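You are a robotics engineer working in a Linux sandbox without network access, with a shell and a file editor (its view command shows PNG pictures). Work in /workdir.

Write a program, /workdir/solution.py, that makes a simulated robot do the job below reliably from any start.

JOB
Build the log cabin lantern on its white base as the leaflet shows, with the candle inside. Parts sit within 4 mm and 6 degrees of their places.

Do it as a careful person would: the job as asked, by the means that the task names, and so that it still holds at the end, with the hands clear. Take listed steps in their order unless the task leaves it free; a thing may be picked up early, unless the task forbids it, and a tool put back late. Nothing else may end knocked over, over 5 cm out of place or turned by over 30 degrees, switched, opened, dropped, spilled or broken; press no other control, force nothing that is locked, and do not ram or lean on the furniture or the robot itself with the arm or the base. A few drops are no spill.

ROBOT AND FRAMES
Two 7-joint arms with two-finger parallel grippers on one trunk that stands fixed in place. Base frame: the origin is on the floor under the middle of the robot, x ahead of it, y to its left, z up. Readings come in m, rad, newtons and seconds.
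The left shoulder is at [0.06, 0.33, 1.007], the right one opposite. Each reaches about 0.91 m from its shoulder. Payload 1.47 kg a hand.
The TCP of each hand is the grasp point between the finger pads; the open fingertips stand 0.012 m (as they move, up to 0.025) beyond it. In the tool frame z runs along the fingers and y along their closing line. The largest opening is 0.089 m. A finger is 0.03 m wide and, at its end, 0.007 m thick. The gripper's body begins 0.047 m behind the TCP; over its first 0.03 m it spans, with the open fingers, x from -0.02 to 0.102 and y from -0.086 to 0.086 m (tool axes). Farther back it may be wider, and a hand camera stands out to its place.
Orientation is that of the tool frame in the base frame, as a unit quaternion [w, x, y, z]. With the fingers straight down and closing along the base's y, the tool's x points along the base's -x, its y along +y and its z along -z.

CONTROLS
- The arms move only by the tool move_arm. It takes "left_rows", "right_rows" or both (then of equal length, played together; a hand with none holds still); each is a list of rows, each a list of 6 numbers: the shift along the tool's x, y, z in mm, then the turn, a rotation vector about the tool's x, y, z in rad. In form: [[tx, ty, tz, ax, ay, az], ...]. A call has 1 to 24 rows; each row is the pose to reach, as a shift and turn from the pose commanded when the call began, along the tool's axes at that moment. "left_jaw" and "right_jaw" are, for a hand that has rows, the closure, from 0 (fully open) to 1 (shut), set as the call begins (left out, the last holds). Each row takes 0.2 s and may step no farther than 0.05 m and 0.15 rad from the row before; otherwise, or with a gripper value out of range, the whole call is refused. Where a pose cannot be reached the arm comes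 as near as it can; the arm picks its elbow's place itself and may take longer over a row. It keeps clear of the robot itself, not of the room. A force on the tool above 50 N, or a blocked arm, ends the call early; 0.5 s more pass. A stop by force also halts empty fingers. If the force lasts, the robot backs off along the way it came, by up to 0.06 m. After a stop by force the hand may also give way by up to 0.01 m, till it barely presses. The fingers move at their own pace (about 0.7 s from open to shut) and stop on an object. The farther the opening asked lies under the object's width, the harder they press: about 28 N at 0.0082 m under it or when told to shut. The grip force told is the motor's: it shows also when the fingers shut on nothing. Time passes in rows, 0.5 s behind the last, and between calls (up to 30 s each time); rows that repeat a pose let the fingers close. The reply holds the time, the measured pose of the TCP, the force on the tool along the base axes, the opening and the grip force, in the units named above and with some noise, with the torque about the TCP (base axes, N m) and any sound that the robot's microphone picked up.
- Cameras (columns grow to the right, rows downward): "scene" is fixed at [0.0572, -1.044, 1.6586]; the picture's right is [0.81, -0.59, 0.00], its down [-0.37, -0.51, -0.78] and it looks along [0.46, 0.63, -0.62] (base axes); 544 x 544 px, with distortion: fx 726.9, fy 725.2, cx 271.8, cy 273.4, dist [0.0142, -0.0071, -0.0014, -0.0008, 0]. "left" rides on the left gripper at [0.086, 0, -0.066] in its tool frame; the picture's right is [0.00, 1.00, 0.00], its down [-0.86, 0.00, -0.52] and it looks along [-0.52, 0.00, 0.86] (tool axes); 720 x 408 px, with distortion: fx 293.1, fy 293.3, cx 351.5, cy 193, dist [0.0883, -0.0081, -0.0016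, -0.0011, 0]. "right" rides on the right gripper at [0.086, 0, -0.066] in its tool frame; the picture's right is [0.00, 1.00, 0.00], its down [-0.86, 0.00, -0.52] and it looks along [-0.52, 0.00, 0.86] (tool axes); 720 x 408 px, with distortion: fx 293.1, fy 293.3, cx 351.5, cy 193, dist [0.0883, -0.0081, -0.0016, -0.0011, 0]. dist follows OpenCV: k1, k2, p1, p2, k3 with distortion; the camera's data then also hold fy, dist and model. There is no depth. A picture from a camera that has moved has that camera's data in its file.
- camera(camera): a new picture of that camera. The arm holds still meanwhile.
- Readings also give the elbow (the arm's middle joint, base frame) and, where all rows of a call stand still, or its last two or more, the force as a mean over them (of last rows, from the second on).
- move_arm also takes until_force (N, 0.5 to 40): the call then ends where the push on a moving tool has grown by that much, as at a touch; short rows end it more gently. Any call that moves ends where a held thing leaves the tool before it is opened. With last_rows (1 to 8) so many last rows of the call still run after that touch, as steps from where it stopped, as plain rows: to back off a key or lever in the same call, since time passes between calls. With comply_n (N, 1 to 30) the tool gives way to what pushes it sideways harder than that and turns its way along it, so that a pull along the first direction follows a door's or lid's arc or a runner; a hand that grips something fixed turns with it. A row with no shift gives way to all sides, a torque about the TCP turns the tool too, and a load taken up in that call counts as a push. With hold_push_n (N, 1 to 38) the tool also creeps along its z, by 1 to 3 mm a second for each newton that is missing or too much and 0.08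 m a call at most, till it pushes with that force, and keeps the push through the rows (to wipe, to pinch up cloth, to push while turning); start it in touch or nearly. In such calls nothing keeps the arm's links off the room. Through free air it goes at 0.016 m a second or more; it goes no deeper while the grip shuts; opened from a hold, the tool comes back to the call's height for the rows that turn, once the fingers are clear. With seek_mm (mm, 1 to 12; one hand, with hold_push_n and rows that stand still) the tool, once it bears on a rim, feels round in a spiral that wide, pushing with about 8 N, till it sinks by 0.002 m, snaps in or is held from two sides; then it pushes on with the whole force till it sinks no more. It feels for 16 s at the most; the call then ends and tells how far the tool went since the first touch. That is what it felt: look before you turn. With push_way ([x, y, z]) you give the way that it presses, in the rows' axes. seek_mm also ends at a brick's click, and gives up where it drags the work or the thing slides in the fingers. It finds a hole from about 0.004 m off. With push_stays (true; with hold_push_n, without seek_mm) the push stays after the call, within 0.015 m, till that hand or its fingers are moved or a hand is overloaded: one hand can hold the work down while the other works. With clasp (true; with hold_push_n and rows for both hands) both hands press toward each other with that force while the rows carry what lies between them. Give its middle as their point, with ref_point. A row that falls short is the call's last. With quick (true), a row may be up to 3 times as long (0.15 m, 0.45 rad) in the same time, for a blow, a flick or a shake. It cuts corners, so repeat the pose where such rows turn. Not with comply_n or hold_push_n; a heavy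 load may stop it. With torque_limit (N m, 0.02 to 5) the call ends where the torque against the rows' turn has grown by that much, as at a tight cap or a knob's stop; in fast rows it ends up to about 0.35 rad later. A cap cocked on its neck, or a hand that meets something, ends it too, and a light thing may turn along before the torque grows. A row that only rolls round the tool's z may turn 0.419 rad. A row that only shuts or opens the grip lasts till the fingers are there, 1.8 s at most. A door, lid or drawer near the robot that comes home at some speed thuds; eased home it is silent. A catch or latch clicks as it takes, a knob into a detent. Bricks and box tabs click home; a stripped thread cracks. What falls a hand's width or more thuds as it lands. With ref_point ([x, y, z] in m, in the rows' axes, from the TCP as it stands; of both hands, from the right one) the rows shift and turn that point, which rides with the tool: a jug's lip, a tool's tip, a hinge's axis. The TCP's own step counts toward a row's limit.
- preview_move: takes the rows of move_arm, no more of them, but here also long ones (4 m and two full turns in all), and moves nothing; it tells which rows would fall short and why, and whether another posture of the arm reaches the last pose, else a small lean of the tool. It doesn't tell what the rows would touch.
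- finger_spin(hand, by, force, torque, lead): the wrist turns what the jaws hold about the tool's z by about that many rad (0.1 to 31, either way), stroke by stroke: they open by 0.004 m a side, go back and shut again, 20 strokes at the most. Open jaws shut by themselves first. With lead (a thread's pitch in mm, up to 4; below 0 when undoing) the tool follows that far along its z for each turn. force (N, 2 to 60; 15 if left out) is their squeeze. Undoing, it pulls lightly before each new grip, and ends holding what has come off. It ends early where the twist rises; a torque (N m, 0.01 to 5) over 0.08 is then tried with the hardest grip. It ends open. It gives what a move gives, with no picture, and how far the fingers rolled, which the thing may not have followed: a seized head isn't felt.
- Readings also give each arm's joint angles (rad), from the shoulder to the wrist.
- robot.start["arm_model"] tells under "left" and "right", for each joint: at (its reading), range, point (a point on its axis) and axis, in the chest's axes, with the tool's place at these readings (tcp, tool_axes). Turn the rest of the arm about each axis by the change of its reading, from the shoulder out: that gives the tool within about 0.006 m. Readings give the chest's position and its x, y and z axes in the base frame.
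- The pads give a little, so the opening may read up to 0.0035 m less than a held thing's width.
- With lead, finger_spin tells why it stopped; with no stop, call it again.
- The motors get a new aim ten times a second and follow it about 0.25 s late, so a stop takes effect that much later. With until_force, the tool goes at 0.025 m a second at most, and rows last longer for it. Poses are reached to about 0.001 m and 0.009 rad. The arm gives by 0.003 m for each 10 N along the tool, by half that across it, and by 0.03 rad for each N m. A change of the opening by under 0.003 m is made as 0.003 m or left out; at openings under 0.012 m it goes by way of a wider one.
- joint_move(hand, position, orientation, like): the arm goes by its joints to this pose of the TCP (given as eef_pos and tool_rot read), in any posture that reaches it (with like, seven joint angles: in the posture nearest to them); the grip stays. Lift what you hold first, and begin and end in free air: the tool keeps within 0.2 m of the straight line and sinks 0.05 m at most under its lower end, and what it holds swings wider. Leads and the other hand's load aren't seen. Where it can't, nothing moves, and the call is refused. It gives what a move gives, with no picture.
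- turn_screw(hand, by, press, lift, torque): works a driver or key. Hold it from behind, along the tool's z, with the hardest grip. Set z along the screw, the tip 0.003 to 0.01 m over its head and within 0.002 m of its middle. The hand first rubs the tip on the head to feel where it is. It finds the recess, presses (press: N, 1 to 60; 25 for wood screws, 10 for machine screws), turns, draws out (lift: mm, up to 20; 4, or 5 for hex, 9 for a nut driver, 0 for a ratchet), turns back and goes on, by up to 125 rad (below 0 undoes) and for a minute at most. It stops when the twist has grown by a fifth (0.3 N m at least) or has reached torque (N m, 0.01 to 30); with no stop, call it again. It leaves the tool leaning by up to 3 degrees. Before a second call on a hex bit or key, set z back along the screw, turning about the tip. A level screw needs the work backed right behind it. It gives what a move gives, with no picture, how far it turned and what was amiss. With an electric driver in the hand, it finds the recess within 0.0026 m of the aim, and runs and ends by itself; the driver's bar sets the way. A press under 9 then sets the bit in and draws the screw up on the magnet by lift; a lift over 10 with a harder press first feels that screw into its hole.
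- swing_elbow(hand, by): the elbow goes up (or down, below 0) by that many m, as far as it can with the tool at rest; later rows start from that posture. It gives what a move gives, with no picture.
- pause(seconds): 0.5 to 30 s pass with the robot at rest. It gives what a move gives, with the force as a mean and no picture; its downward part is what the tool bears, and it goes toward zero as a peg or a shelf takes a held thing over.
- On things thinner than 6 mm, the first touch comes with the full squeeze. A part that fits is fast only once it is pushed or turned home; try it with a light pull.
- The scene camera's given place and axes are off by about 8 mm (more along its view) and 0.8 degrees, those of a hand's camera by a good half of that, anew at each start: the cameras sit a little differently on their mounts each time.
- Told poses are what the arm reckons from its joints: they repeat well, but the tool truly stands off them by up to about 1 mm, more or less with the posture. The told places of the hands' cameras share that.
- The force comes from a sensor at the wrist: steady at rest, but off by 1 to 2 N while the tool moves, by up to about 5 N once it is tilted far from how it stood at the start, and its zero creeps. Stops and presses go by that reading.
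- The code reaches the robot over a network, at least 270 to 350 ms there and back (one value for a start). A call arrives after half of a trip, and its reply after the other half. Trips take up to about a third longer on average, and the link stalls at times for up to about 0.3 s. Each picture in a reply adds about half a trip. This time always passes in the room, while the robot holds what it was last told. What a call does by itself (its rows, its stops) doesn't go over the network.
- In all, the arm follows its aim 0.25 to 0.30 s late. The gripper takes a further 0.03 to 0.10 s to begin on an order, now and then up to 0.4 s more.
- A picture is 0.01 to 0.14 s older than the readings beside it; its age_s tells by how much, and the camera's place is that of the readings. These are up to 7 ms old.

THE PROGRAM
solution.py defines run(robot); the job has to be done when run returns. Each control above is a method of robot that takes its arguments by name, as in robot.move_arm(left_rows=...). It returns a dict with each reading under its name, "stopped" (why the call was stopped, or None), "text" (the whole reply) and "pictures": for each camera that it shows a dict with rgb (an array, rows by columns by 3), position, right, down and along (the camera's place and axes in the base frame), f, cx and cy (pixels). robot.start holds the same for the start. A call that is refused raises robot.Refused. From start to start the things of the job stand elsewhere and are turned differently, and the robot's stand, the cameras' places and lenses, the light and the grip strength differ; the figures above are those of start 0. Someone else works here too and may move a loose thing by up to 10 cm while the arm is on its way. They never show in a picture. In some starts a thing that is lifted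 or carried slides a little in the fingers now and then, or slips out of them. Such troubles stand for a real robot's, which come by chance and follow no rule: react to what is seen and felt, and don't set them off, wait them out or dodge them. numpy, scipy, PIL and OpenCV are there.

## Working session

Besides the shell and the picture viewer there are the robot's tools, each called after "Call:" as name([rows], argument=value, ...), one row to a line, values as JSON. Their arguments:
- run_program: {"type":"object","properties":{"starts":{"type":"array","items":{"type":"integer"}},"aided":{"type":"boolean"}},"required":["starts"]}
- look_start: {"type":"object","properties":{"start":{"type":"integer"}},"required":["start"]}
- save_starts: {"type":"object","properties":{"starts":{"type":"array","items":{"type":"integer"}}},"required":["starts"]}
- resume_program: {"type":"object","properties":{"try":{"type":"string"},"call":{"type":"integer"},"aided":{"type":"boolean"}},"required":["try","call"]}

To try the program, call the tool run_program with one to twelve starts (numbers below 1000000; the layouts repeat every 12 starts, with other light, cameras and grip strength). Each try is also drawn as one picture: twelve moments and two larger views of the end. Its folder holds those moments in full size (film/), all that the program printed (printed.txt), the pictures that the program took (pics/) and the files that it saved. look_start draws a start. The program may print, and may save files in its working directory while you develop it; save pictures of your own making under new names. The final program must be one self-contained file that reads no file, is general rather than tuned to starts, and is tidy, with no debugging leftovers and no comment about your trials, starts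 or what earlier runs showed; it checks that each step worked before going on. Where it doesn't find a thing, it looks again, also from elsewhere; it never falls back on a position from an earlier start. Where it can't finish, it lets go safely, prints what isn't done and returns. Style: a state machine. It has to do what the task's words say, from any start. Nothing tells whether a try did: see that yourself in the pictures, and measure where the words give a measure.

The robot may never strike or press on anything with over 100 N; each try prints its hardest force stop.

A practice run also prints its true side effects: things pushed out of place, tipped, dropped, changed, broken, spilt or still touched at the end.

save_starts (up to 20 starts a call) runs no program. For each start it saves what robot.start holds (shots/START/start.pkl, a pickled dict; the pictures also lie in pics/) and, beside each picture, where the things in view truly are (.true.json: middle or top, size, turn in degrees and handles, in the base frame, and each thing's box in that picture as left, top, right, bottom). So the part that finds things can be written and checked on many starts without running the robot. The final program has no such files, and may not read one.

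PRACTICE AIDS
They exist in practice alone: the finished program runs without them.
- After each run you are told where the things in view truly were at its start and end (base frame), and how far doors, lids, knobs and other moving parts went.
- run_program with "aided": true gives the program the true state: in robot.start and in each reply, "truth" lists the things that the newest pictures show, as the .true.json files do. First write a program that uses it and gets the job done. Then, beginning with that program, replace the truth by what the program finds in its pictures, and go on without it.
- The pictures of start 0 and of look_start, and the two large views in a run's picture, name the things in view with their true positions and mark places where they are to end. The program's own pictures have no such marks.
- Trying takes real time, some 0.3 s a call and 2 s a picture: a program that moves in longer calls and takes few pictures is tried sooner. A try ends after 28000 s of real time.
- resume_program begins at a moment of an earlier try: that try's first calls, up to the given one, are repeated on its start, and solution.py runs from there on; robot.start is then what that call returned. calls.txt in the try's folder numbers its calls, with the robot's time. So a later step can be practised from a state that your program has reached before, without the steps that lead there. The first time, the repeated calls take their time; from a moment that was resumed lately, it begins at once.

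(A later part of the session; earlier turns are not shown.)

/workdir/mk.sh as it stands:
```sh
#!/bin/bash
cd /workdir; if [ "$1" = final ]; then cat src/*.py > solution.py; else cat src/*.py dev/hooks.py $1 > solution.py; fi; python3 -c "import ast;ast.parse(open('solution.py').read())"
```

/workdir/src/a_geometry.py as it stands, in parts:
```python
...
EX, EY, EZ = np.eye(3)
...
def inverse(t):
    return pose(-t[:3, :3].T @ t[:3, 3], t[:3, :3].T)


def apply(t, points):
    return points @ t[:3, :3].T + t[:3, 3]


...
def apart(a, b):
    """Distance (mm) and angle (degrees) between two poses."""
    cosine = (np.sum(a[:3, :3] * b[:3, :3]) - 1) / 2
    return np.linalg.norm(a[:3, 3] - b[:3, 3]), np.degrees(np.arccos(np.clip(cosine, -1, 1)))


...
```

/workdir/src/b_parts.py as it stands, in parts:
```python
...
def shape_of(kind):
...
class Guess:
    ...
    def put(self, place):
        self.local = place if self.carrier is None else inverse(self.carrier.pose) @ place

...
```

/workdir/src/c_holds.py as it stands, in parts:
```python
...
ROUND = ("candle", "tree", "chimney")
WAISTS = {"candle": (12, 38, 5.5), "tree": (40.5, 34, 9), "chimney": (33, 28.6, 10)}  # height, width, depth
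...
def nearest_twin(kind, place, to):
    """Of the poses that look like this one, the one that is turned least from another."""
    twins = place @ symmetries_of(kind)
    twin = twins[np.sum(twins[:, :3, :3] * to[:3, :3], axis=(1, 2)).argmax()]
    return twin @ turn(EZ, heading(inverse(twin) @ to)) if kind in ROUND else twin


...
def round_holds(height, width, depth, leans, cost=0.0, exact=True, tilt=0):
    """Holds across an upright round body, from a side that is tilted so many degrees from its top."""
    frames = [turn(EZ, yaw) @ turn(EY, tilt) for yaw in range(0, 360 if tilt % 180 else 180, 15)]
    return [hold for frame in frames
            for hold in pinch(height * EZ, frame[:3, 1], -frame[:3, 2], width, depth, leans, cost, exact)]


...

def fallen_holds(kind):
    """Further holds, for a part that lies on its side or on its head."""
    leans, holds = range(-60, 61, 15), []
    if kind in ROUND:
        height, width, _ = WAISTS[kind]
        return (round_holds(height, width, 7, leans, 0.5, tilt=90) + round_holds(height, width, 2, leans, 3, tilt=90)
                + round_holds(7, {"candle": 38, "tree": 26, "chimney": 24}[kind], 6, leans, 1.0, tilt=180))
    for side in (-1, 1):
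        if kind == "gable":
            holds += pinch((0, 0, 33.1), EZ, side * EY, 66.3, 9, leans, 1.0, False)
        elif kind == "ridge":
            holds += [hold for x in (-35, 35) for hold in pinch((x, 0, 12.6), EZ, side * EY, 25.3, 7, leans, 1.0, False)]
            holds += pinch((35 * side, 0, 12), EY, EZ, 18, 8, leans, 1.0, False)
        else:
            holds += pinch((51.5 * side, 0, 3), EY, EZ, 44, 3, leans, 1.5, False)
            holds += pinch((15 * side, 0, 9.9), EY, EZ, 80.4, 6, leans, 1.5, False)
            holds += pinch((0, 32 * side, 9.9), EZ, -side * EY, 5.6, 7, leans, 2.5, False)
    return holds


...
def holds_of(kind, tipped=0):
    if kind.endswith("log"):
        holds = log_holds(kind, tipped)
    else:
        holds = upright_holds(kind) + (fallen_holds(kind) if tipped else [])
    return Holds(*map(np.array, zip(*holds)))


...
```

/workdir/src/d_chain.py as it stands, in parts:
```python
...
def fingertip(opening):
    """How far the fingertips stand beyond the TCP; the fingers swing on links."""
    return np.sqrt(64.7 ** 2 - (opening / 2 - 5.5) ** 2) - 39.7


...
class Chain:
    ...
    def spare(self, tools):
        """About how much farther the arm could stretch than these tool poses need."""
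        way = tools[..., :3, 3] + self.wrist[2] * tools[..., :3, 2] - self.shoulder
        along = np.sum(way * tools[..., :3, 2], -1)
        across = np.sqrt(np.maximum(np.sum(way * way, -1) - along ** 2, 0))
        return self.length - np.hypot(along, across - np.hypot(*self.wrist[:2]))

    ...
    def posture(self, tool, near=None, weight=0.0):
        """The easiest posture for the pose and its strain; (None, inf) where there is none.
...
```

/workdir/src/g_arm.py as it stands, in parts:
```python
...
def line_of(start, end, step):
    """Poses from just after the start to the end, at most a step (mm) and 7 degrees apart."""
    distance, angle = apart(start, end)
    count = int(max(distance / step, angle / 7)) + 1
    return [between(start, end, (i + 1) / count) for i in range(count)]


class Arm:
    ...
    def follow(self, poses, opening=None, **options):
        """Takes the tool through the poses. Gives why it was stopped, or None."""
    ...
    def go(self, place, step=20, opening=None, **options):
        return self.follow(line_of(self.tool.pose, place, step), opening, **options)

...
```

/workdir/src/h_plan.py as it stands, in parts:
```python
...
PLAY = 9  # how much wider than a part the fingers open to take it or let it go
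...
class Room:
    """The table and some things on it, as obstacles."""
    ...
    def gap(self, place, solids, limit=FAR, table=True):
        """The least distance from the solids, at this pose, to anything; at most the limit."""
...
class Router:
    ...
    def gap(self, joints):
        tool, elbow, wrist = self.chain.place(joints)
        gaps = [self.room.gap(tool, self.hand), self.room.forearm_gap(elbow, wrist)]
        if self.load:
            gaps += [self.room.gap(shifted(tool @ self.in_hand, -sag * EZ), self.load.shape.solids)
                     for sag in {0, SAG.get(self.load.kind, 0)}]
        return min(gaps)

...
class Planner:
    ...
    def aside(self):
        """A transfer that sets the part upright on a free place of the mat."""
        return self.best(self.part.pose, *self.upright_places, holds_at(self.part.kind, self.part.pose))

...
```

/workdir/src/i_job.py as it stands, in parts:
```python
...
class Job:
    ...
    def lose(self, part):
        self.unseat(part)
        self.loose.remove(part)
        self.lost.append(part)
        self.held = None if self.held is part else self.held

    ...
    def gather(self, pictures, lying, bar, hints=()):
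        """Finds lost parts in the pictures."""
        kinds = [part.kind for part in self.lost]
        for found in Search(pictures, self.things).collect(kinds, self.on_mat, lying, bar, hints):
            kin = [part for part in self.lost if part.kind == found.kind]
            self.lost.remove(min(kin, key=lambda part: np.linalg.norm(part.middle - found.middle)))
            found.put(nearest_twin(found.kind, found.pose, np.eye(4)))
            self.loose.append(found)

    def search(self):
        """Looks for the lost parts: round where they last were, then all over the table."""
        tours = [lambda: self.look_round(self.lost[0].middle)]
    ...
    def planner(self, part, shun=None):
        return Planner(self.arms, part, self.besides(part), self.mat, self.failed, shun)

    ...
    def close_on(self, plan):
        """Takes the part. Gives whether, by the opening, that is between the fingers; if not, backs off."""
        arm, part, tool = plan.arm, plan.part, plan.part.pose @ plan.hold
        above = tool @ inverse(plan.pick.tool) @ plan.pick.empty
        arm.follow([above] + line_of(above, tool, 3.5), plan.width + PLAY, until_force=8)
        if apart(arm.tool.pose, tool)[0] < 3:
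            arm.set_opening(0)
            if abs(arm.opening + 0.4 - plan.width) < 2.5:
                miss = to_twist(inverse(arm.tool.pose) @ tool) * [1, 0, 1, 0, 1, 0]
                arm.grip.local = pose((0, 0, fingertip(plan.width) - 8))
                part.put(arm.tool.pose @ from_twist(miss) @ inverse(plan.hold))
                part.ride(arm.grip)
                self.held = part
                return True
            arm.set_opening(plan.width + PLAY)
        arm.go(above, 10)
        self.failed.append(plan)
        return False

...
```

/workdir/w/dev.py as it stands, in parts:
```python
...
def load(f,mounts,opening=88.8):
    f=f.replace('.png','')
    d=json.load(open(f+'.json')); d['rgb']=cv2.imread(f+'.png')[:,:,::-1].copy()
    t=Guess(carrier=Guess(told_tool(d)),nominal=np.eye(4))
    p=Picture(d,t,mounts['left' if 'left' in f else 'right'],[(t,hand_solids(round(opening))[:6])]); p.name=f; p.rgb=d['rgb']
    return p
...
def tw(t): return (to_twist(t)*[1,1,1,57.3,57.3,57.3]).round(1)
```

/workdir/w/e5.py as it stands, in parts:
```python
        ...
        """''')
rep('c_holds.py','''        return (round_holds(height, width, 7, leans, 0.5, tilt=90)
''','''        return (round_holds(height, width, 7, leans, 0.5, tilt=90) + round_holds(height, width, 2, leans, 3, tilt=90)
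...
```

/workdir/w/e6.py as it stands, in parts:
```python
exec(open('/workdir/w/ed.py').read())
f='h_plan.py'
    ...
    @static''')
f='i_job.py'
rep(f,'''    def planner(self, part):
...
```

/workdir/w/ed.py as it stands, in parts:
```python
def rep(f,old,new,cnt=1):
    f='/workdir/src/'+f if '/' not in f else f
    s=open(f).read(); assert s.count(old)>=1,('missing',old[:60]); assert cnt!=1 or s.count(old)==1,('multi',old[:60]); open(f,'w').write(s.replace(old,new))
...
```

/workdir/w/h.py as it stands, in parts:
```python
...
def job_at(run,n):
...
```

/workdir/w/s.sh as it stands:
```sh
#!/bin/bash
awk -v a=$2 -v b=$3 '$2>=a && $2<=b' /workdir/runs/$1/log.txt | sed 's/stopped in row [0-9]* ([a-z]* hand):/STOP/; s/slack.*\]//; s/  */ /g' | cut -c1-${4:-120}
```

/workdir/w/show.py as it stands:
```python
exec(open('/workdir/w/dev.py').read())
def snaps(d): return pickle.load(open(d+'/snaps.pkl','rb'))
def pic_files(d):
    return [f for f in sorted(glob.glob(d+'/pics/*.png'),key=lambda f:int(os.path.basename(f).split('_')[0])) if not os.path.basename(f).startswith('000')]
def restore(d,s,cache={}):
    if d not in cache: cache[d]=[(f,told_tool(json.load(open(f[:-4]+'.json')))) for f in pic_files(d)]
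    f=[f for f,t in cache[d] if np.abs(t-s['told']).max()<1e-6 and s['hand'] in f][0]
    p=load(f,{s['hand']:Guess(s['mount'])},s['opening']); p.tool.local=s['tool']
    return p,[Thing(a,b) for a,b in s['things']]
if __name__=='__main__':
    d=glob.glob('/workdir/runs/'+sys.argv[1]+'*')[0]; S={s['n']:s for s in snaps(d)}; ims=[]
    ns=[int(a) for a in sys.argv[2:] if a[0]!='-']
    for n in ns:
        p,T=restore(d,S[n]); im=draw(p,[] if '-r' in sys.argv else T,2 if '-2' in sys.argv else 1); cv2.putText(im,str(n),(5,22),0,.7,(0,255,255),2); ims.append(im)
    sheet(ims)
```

```bash
cd /workdir; ls runs/019_start11 | head -20; grep -n -E "^ *20[678]\b" runs/019_start11/calls.txt | cut -c1-900; cat w/h.py; cat w/dev.py; w/s.sh 019_start11 226 262 150 | grep -v gather | head -70
```

```text
calls.txt
film
film.png
log.txt
pics
printed.txt
snaps.pkl
solution.py
state_018.pkl
state_036.pkl
state_055.pkl
state_073.pkl
state_103.pkl
state_108.pkl
state_115.pkl
state_135.pkl
state_186.pkl
state_202.pkl
state_217.pkl
state_232.pkl
206:206 487.6 s joint_move
207:207 488.0 s camera
208:208 492.0 s move_arm
exec(open('/workdir/w/show.py').read().split("if __name__")[0])
def case(run,ns):
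    d=glob.glob('/workdir/runs/'+run+'*')[0]; S={}
    for s in snaps(d): S.setdefault(s['n'],s)
    pics=[]
    for n in ns:
        p,T=restore(d,S[n]); pics.append(p)
    for p in pics: p.read_colours(T)
    return pics,T
def st(s): return 'e%.2f c%.2f s%.2f'%(s.edges,s.colour,s.seen)
class R_:
    Refused=KeyError
def job_at(run,n):
    d=glob.glob('/workdir/runs/'+run+'*')[0]; k=int(d.split('start')[-1])%12
    r=R_(); r.start=pickle.load(open('/workdir/shots/%d/start.pkl'%k,'rb')); j=Job(r); s=pickle.load(open(d+'/state_%03d.pkl'%n,'rb'))
    j.base=Thing('base',s['base']); j.leaflet=Thing('leaflet',s['leaflet']); j.mat=s['mat']; j.loose=[Thing(*a) for a in s['loose']]; j.lost=[Thing(*a) for a in s['lost']]
    for seat,l in zip(j.seats,s['seats']):
        if l is not None: seat.part=Thing(seat.kind,s['base']@l); seat.part.ride(j.base); seat.part.anchor()
    for a,m,q,t,o in zip(j.arms,s['mounts'],s['joints'],s['tools'],s['openings']): a.mount.local=m; a.joints=q; a._stand(t); a.opening=o
    j.inspected=j.seated
    return j
import json,glob,os,pickle,time,re,sys
for f in sorted(glob.glob('/workdir/src/*.py')): exec(compile(open(f).read(),f,'exec'))
np.set_printoptions(precision=2,suppress=True,linewidth=170,legacy='1.25')
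def load(f,mounts,opening=88.8):
    f=f.replace('.png','')
    d=json.load(open(f+'.json')); d['rgb']=cv2.imread(f+'.png')[:,:,::-1].copy()
    t=Guess(carrier=Guess(told_tool(d)),nominal=np.eye(4))
    p=Picture(d,t,mounts['left' if 'left' in f else 'right'],[(t,hand_solids(round(opening))[:6])]); p.name=f; p.rgb=d['rgb']
    return p
def draw(p,things,f=1,crop=None,gamma=0.8):
    im=cv2.resize((255*(p.rgb[:,:,::-1]/255.)**gamma).astype(np.uint8),None,fx=f,fy=f,interpolation=cv2.INTER_CUBIC)
    if things:
      for t,i in zip(things,p.outlines(things)):
        for u in p.pixels(apply(t.pose,t.shape.points[i]))[0]:
            x,y=np.round((u+.5)*f-.5).astype(int); im[y:y+1+(f>1.5),x:x+1+(f>1.5)]=(255,255,0)
    if crop: im=im[int(crop[2]*f):int(crop[3]*f),int(crop[0]*f):int(crop[1]*f)]
    return im
def sheet(ims,out='/workdir/w/a.png',w=1440):
    rows=[[]]
    for im in ims:
        if rows[-1] and sum(r.shape[1] for r in rows[-1])+im.shape[1]>w: rows.append([])
        rows[-1].append(im)
    R=[]
    for row in rows:
        o=np.zeros((max(r.shape[0] for r in row),w,3),np.uint8); x=0
        for r in row: o[:r.shape[0],x:x+r.shape[1]]=r[:,:w]; x+=r.shape[1]
        R.append(o)
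    cv2.imwrite(out,np.vstack(R))
NAMES={'cabin base':'base','battery candle':'candle','long dark log':'dark log','long pale log':'pale log','short log':'short log','gable':'gable','ridge beam':'ridge','roof board':'board'}
def P(x,y,yaw,z=740): return pose((x,y,z))@turn(EZ,yaw)
def truth(k):
    out=[]
    for f in sorted(glob.glob('/workdir/shots/%d/pics/*.true.json'%(k%12))):
        for t in json.load(open(f))['things']:
            if t['name'] not in NAMES: continue
            c=1000*np.array(t['centre'])
            if not any(np.hypot(*(o.pose[:2,3]-c[:2]))<3 for o in out): out.append(Thing(NAMES[t['name']],P(c[0],c[1],t['yaw'])))
    return out
def survey_pics(k):
    M={h:Guess(nominal=np.eye(4)) for h in('left','right')}
    return [load(f,M) for f in sorted(glob.glob('/workdir/runs/010_start%d/pics/*.png'%k)) if 'scene' not in f],M
def tw(t): return (to_twist(t)*[1,1,1,57.3,57.3,57.3]).round(1)
 532 226 join r 0 [ 462. -486.5 964.4] F [ 0.3 -0.1 0. ] w43.2 
 533 227 move r 1 [ 462.4 -486.4 964.3] F [-0.1 -0.1 -0.2] w88.7 
 537 229 join r 0 [ 511.5 -605.5 924.5] F [-0.1 -0.2 0. ] w88.7 
 540 231 join r 0 [ 383.5 -532. 898.4] F [ 0. -0.1 0.3] w88.7 
 540 232 CHOOSE
 540 232 plan chimney [892.5 393. 751.5] STAGE [720. 460. 740.] left z [ 8. -0. -5.] [ 0. 5. -9.] w 28.6 at [ -0. -18.2 42.6] cost 6.8 cpu 0.4
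 540 232 APPROACH
 545 233 join r 0 [ 450.8 -450.1 980.2] F [ 0. -0.4 -0.1] w88.7 
 547 234 move l 1 [450.4 450.1 980.3] F [-0.2 -0.4 0. ] w37.6 
 550 235 join l 0 [849.1 387.8 810. ] F [-1.2 -0.5 -1.3] w37.6 
 550 236 see chimney e0.62 c0.62 s1.00 moved [-0. -0.1 0.2 -0.3 0.1 -0. ] 
 550 236 GRASP
 555 237 move l 13 [851.1 395.6 771.3] F [-2.6 -0.5 1.9] w37.6 
 557 238 move l 1 [850.7 395.8 770.3] F [-1.2 -1.9 1.6] w28.1 
 557 238 CARRY
 559 239 move l 6 [851.4 396.6 809.6] F [-1.2 -0.3 -1. ] w27.5 
 559 239 REFUSED joint_move it found no way there; nothing moved
 564 240 move l 19 [718.7 439.7 869.5] F [ 0.3 -0.5 -0.8] w27.5 
 565 241 join l 0 [720.2 441.5 822.9] F [-0.7 -0.4 -0.5] w27.5 
 565 241 LINE_UP
 565 242 see chimney e0.76 c0.02 s0.98 moved [ 0.7 1. -0.8 1.7 -0.8 -0.3] 
 569 243 move l 8 [720.7 443.1 798.3] F [-0.1 -0.8 -0.5] w27.5 
 569 244 see chimney e0.78 c-0.08 s0.98 moved [ 0.8 1.5 -1.1 1.2 -1.3 -0.6] 
 569 244 LOWER
 573 245 move l 15 [720.7 441.8 782.6] F [ 0. -0.3 -0.4] w27.5 STOP the force on the tool changed by as much as was asked; the 
 573 245 height 0.4
 573 245 RELEASE
 574 246 move l 1 [720.7 441.9 782.6] F [ 0.1 -0.5 -0.2] w37.6 
 576 247 move l 6 [719.9 442. 822.9] F [ 0. -0.5 -0.5] w37.6 
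 576 248 see chimney e0.84 c0.44 s1.00 moved [0.4 0.3 0. 0. 0. 0. ] 
 576 248 CHOOSE
 576 248 plan tree [ 560.3 -497.4 764.6] STAGE [ 540. -500. 740.] right z [ 4. -7. -5.] [ 5. 5. -7.] w 34 at [ -5.3 -19.9 46.8] cost 10.9 cpu 0.3
 576 248 APPROACH
 580 249 join l 0 [449.9 449.9 980.3] F [-0.3 0.4 -0.3] w37.6 
 582 250 move r 1 [ 450.5 -449.9 980. ] F [-0.4 -0.5 0. ] w43.6 
 586 251 join r 0 [ 533.9 -454. 913.6] F [ 0.4 -0.5 0.1] w43.6 
 587 252 join r 0 [ 533.5 -454.1 814. ] F [-0.1 0. -0.1] w43.6 
 587 253 see tree e0.66 c0.80 s1.00 moved [-0.1 -0.1 -0.3 0.8 -0.4 -0. ] 
 587 253 GRASP
 592 254 move r 13 [ 541.4 -451.6 774.9] F [ 0.1 -0.3 -0.3] w43.6 
 593 255 move r 1 [ 541.7 -451.3 775.4] F [-0.3 0.2 2.4] w34.0 
 593 255 CARRY
 595 256 move r 8 [ 541.1 -451.7 833. ] F [-0.3 -0.5 -0.5] w34.0 
 597 257 join r 0 [ 540.2 -451.3 932.2] F [-0.1 -0.2 -0.5] w34.0 
 597 257 REFUSED joint_move it found no way there; nothing moved
 603 258 move r 24 [ 526.1 -515.3 892.1] F [-0.2 -0.6 -0.2] w34.0 
 605 259 join r 0 [ 525.1 -513.9 845.2] F [-0.4 -0.4 -0.5] w34.0 
 605 259 LINE_UP
 605 260 see tree e0.68 c0.54 s0.98 moved [ 0.2 3.3 -2.8 6.8 -0.6 0.2] 
 609 261 move r 10 [ 527.7 -512.3 810.1] F [-0.3 -0.3 0.2] w34.0 
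 609 262 see tree e0.69 c0.56 s0.98 moved [-0. -0.1 -0. -0.1 0. -0. ] 
 609 262 LOWER
```

```bash
cd /workdir; cat > w/t30.py <<'E'
exec(open('/workdir/w/h.py').read())
j=job_at('019_start11',202)
part=[p for p in j.loose if p.kind=='chimney'][0]
pl=j.planner(part).aside()
print(pl.arm.name,pl.pick.tool[:3,3],pl.pick.empty[:3,3],pl.hold[:3,3],pl.arm.chain.spare(pl.pick.tool), pl.arm.chain.posture(pl.pick.tool), pl.pick.empty_joints)
S={s['n']:s for s in snaps('runs/019_start11')}
s=S[207]; print(s['told'][:3,3], tw(s['tool']), [(b@pl.hold)[:3,3] for a,b in s['things'] if a=='chimney'])
E
OMP_NUM_THREADS=1 python3 w/t30.py; python3 w/show.py 019_start11 207 236 -2 >/dev/null
```

```text
left [857.93 398.56 775.51] [857.45 396.3  805.42] [  5.6  -20.89  36.36] 22.11160341243044 (array([-0.04,  1.18, -0.11,  0.92,  0.26,  0.61,  2.67]), 1.235284313350964) [-0.03  1.12 -0.13  0.94  0.28  0.64  2.67]
[857.08 396.55 808.29] [ 0.4  0.6  0.3 -0.   0.   0. ] [array([858.  , 398.06, 776.  ])]
```

```bash
cd /workdir; w/s.sh 019_start11 18 140 150 | grep -v -E "gather [a-z]* \[\]" | grep -E "plan|lose|gather|CHAOS|REFUSED|STOP|BASE| r " | cut -c1-140 | head -70
```

```text
 37 18 gather upright 16
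 37 18 gather upright [('short log', array([ 604.8, -347.9, 750.5]), array([-0., 0., 1.]), 'e0.81 c0.91'), ('short log', array([ 586.3, -287
 37 18 plan ridge [ 854.4 -336.2 739.7] STAGE [ 780. -600. 740.] right z [ 4. 3. -9.] [ 2. -4. -9.] w 8 at [ 1.3 -2.2 55.9] cost 3.2 cpu 0.2
 60 19 move r 1 [ 635.1 -195.4 912.1] F [ 0.2 -0.4 -0.1] w16.7 
 64 20 join r 0 [ 852.3 -337. 885.8] F [ 0.3 -0.1 0.2] w16.7 
 65 21 join r 0 [ 852. -336.7 825. ] F [-0.1 0. -0.2] w16.7 
 69 23 move r 10 [ 851. -338.2 795.2] F [ 0.7 -0.3 1.9] w16.7 
 71 24 move r 1 [ 850.6 -337.3 795.2] F [0.8 0.3 3.7] w7.9 
 73 25 move r 7 [ 850.5 -337.9 843.8] F [ 0.1 -0.3 -0.5] w7.9 
 75 26 join r 0 [ 850.3 -337.4 904.2] F [-0.1 -0.2 0.6] w7.9 
 79 27 join r 0 [ 779.3 -597.1 902.9] F [ 0.1 -0.3 -0.7] w7.9 
 80 28 join r 0 [ 779.5 -597.4 847.5] F [ 0.1 -0.6 -0.3] w7.9 
 85 29 join r 0 [ 750.5 -620.1 1087.5] F [-0.2 -0.1 -0.2] w7.9 
 87 30 join r 0 [ 749.7 -621.2 838.1] F [ 0.3 -0.1 -0.1] w7.9 
 87 30 CHAOS ridge [ 749.7 -621.2 838.1] -94.96115194236093
 90 31 move r 6 [ 707. -637.6 855.2] F [0. 0.1 0.2] w38.0 
 90 31 lose ridge [ 752.9 -604.9 858. ]
 93 32 join r 0 [ 653.7 -641.4 963.3] F [ 0.4 -0.2 0. ] w38.0 
 95 33 move r 1 [ 653.9 -641.3 963.2] F [ 0.4 -0.3 0.1] w88.7 
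 97 35 join r 0 [ 580.8 -684.2 903.6] F [-0.1 -0.1 0.4] w88.7 
 97 36 gather upright [('ridge', array([ 778.3, -602.7, 759.5]), array([-0., -0., 1.]), 'e0.76 c0.84')]
 97 36 plan board [ 756.4 -335.9 739.1] STAGE [ 780. -340. 740.] right z [ 0. 3. -9.] [ 2. 3. -9.] w 14.0 at [ 0.7 0. 42.8] cost 1.0 cpu 0.2
 100 37 move r 1 [ 580.5 -684.7 902.9] F [ 0. -0.3 0.3] w22.9 
 104 38 join r 0 [ 756.4 -334.9 811.8] F [-0.4 -0.1 0.3] w22.9 
 107 40 move r 10 [ 755.4 -336.8 781.9] F [ 0.1 -0.3 2.2] w22.9 
 109 41 move r 1 [ 755.8 -336.8 781.8] F [0.1 0.8 2.1] w14.0 
 111 42 move r 6 [ 755.7 -337.2 820.2] F [ 0.3 0.1 -0.5] w14.0 
 113 43 join r 0 [ 780.5 -338.6 822.6] F [-0.1 -0.5 -0.6] w14.0 
 115 44 join r 0 [ 776.5 -339.5 983.8] F [-0.3 0.1 -1.1] w14.0 
 120 45 join r 0 [ 756.5 -319.5 885.2] F [ 0.1 -0.2 -0.7] w14.0 
 120 45 CHAOS board [ 756.5 -319.5 885.2] -100.22868562359145
 122 46 move r 6 [ 710.2 -303.5 877.6] F [ 0.5 -0.3 0.2] w43.9 
 122 46 lose board [ 743.6 -330.7 885.4]
 124 47 join r 0 [ 709.6 -302.1 1127.5] F [ 0.3 -0.6 0.4] w43.9 
 127 48 join r 0 [ 651.9 -347.3 977.6] F [ 0.1 -0.4 0. ] w43.9 
 129 49 join r 0 [ 651.9 -347.3 964.4] F [-0.1 -0.2 0.2] w43.9 
 130 50 move r 1 [ 651.8 -347.5 964.2] F [ 0.1 -0.3 0.2] w88.7 
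 135 52 join r 0 [ 698. -460.7 926.5] F [-0.2 0. 0. ] w88.7 
 139 54 join r 0 [ 577.5 -391.9 902.4] F [ 0.2 -0.1 0.4] w88.7 
 139 55 gather upright [('board', array([ 778.9, -360. , 751.1]), array([ 0., -0., 1.]), 'e0.75 c0.78')]
 139 55 plan gable [630. 400.2 739.9] STAGE [620. 440. 740.] left z [ 0. 0. -10.] [ 0. 0. -10.] w 22.2 at [ 0. 0. 52.8] cost 0.2 cpu 0.2
 145 56 join r 0 [ 450.2 -450.2 980.5] F [ 0.3 -0.3 0. ] w88.7 
 163 65 CHAOS gable [619.9 458.2 885.7] -70.95972376659084
 165 66 lose gable [619.8 456.8 884.5]
 177 73 gather fallen [('gable', array([629.1, 407.4, 751.2]), array([0., 1., 0.]), 'e0.76 c0.65')]
 177 73 plan gable [627.5 440.5 750.8] HAND [ 630. -168.8 858.7] left z [ 0. -0. -10.] [ 5. -3. -8.] w 66.3 at [ 0. 9.8 33.1] cost 7.8 cpu 6
 207 84 move r 1 [ 450.1 -449.8 980.2] F [ 0.1 -0.3 -0.2] w30.8 
 211 85 join r 0 [ 492.4 -280.3 893.2] F [-0.2 -0.4 0.1] w30.8 
 212 86 join r 0 [ 571.4 -271.5 863.2] F [-0.1 0.1 0.2] w30.8 
 218 88 move r 19 [ 598.1 -218. 857.7] F [-0.4 0.1 0.2] w30.8 
 219 89 move r 1 [ 598. -218.1 858. ] F [-0.4 -0.4 1.2] w22.3 
 228 93 move r 1 [ 598. -218.3 857.5] F [-0.3 -0.3 0.1] w22.3 
 231 94 join r 0 [ 597.7 -218.4 1016.9] F [-0.3 -0.4 -0.8] w22.3 
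 233 95 join r 0 [ 582.5 -600. 1017.3] F [-0.4 -0.3 -1.2] w22.3 
 235 96 join r 0 [ 582.5 -600. 857.4] F [-0.1 -0.5 -0.7] w22.3 
 240 98 move r 15 [ 582.6 -599.9 802.2] F [-0.3 0. -1.1] w22.3 
 244 100 move r 15 [ 583. -599. 786.6] F [-0.4 -0.6 1.3] w22.3 STOP the force on the tool changed by as much as was asked; the
 246 101 move r 1 [ 583.1 -599. 786.4] F [-0.2 -0.8 0.2] w31.7 
 248 102 move r 7 [ 582.8 -599. 835.7] F [-0.1 -0.5 0.1] w31.7 
 248 103 plan tree [ 548.1 -497.1 739.8] STAGE [ 540. -500. 740.] right z [ -0. -2. -10.] [ 0. -2. -10.] w 34 at [ 0.8 2.9 57.7] cost 0.6 cp
 251 104 join r 0 [ 583.3 -598.4 1086.3] F [0. 0.1 0.1] w31.7 
 255 105 join r 0 [ 549.2 -493.2 866.8] F [-0.1 -0.3 -0.2] w31.7 
 256 106 join r 0 [ 549.2 -493.7 848. ] F [-0.3 -0.2 0. ] w31.7 
 258 107 move r 1 [ 548.9 -493.7 847.4] F [-0.4 -0.2 0. ] w42.5 
 258 108 lose tree [ 548.1 -497.1 739.8]
 262 109 join r 0 [ 464.6 -522.1 964.2] F [-0.2 -0.3 -0.4] w42.5 
 263 110 move r 1 [ 464.8 -522.2 964.3] F [-0.1 -0.4 -0.2] w88.7 
 267 112 join r 0 [ 511.8 -638.2 925.5] F [-0.4 -0.3 -0.2] w88.7 
 270 114 join r 0 [ 388.1 -567.1 900.2] F [-0.3 -0.4 0. ] w88.7 
 270 115 gather upright [('tree', array([ 621.5, -462.9, 780.9]), array([0., 0., 1.]), 'e0.75 c0.72')]
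```

```bash
cd /workdir; w/s.sh 019_start11 115 140 170 | head -50; python3 w/show.py 019_start11 108 113 119 134 >/dev/null 2>&1 || python3 - <<'E'
import pickle
print(sorted({s['n'] for s in pickle.load(open('/workdir/runs/019_start11/snaps.pkl','rb'))}))
E
```

```text
 270 115 gather piled []
 270 115 gather upright [('tree', array([ 621.5, -462.9, 780.9]), array([0., 0., 1.]), 'e0.75 c0.72')]
 270 115 CHOOSE
 270 115 plan tree [ 625.2 -532. 739.8] STAGE [ 540. -500. 740.] right z [ 0. 2. -10.] [ 0. 2. -10.] w 34 at [-0.8 -2.9 57.7] cost 0.9 cpu 0.2
 270 115 APPROACH
 273 116 move r 1 [ 388.5 -567.2 900.7] F [ 0.1 -0.4 0. ] w43.2 
 276 117 join r 0 [ 625.1 -534.6 877.6] F [-0.3 -0.6 0.1] w43.2 
 278 118 join r 0 [ 624.5 -534.6 848.3] F [ 0.4 -0.2 0.2] w43.2 
 278 119 see tree e0.81 c0.77 s1.00 moved [ 0.1 0.1 0. 0. 0. -0.1] 
 278 119 GRASP
 282 120 move r 16 [ 624.3 -535.1 796.6] F [-0.2 -0.2 -0.3] w43.2 
 284 121 move r 1 [ 624.4 -534.9 796.9] F [-0.2 -0.4 -0.2] w33.7 
 284 121 CARRY
 287 122 move r 8 [ 624.6 -535.4 854.8] F [-0.2 0.2 -0.6] w33.7 
 288 123 join r 0 [ 539.1 -502.5 856.2] F [-0.2 -0.1 -0.5] w33.7 
 290 124 join r 0 [ 539.9 -502.4 956.5] F [-0.5 -0.6 -0.6] w33.7 
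 290 124 REFUSED joint_move it found no way there; nothing moved
 296 125 move r 24 [ 455.2 -551. 834.8] F [-0.4 -0.2 -0.8] w33.7 
 299 126 move r 13 [ 534.3 -484.6 877.9] F [ 0.1 -0.1 0. ] w33.7 
 299 126 CHAOS tree [ 534.3 -484.6 877.9] 73.29343368709091
 301 127 move r 6 [ 516.9 -437.5 883.7] F [ 0.3 -0.6 -0.1] w64.1 heard: thud
 301 127 DROPPED
 301 127 lose tree [ 537.8 -489.9 870.1]
 301 127 SEARCH
 304 128 join r 0 [ 517.2 -437.4 1043.4] F [ 0.5 -0.5 -0.6] w64.1 
 307 129 join r 0 [ 456.2 -478.1 964.9] F [-0.2 0. 0. ] w64.1 
 309 130 move r 1 [ 456.3 -478.1 965.1] F [-0.1 0.1 -0.1] w88.7 
 313 132 join r 0 [ 501.7 -590.9 928.3] F [-0.3 -0.4 0.2] w88.7 
 316 134 join r 0 [ 384.9 -519.2 900.2] F [-0.3 0. 0.3] w88.7 
 316 135 gather piled []
 316 135 gather upright [('tree', array([ 638.7, -468.2, 780.9]), array([0., 0., 1.]), 'e0.65 c0.59')]
 316 135 CHOOSE
 316 135 plan chimney [835.1 384.1 740. ] STAGE [780. 420. 740.] left z [ 3. -0. -9.] [ 3. 0. -9.] w 28.6 at [-6.3 -0. 51.1] cost 0.3 cpu 0.1
 316 135 APPROACH
 321 136 join r 0 [ 450.4 -449.9 980.5] F [ 0.1 -0.5 -0.5] w88.7 
 323 137 move l 1 [450.3 450.1 980. ] F [-0.7 0. 0. ] w38.0 
 326 138 join l 0 [828.8 384.2 820.4] F [-1.1 0.1 -0.1] w38.0 
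 326 139 see chimney e0.71 c0.43 s1.00 moved [ 0.2 0. 0. -0. 0. -0. ] 
 326 139 GRASP
 329 140 move l 10 [829.2 383.7 789.7] F [-0.8 0. -0.4] w37.6 
[3, 5, 7, 9, 12, 14, 16, 18, 22, 34, 36, 39, 51, 53, 55, 59, 69, 71, 73, 77, 83, 87, 97, 99, 103, 108, 111, 113, 115, 119, 131, 133, 135, 139, 149, 151, 153, 155, 157, 159, 162, 164, 166, 168, 171, 173, 175, 177, 180, 182, 184, 186, 190, 198, 200, 202, 207, 214, 217, 221, 228, 230, 232, 236, 242, 244, 248, 253, 260, 262, 266, 271, 283, 285, 289, 296, 299, 307, 309, 313, 318, 331, 333]
```

```bash
cd /workdir; cat w/ed.py; python3 - <<'E'
exec(open('/workdir/w/ed.py').read())
rep('c_holds.py','''        height, width, _ = WAISTS[kind]
        return (round_holds(height, width, 7, leans, 0.5, tilt=90) + round_holds(height, width, 2, leans, 3, tilt=90)
                + round_holds(7, {"candle": 38, "tree": 26, "chimney": 24}[kind], 6, leans, 1.0, tilt=180))
''','''        for height, width in [WAISTS[kind][:2]] + [(20.5, 42), (47, 34)] * (kind == "tree"):
            holds += round_holds(height, width, 7, leans, 0.5, tilt=90)
            holds += round_holds(height, width, 2, leans, 3, tilt=90)
        holds += round_holds(7, {"candle": 38, "tree": 26, "chimney": 24}[kind], 6, leans, 1.0, tilt=180)
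        return [hold for hold in holds if abs(width_between_pads(kind, *hold[:2]) - hold[1]) < 1.5]
''')
rep('c_holds.py','''def fallen_holds(kind):''','''def width_between_pads(kind, tool, opening):
    x, y, z = (apply(inverse(tool), shape_of(kind).cloud) - fingertip(opening) * EZ).T
    return 2 * np.abs(y[(np.abs(x) < 16.5) & (z < 1) & (z > -40)]).max(initial=0)


def fallen_holds(kind):''')
rep('i_job.py','''        arm.follow([above] + line_of(above, tool, 3.5), plan.width + PLAY, until_force=8)
        if apart''','''        stopped = arm.follow([above] + line_of(above, tool, 3.5), plan.width + PLAY, until_force=8)
        if not stopped and apart(arm.tool.pose, tool)[0] > 2:
            arm.go(tool, 1.5, until_force=8)
        if apart''')
rep('i_job.py','''            found.put(nearest_twin(found.kind, found.pose, np.eye(4)))
            self.loose.append(found)
''','''            found.put(nearest_twin(found.kind, found.pose, np.eye(4)))
            for part in [part for part in self.loose if Room([part]).gap(found.pose, found.shape.solids, 0, False) < -5]:
                self.lose(part)
            self.loose.append(found)
''')
E
cat > w/t31.py <<'E'
exec(open('/workdir/w/h.py').read())
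for k in ROUND:
    h=holds_of(k,1); u=holds_of(k,0)
    print(k,len(h.tools),len(u.tools),Counter(h.widths[len(u.tools):].tolist()), sum(abs(width_between_pads(k,t,w)-w)>1.5 for t,w in zip(u.tools,u.widths)))
E
python3 w/t31.py
```

```text
def rep(f,old,new,cnt=1):
    f='/workdir/src/'+f if '/' not in f else f
    s=open(f).read(); assert s.count(old)>=1,('missing',old[:60]); assert cnt!=1 or s.count(old)==1,('multi',old[:60]); open(f,'w').write(s.replace(old,new))
def cut(f,a,b,new):
    f='/workdir/src/'+f if '/' not in f else f
    s=open(f).read(); i=s.index(a); j=s.index(b,i+1) if b else len(s); open(f,'w').write(s[:i]+new+s[j:])
candle 1680 600 Counter({38: 1080}) 0
tree 2618 600 Counter({34: 938, 42: 864, 26: 216}) 0
chimney 1680 600 Counter({28.6: 864, 24.0: 216}) 0
```

```bash
cd /workdir; ./mk.sh
```

```text
(no output)
```

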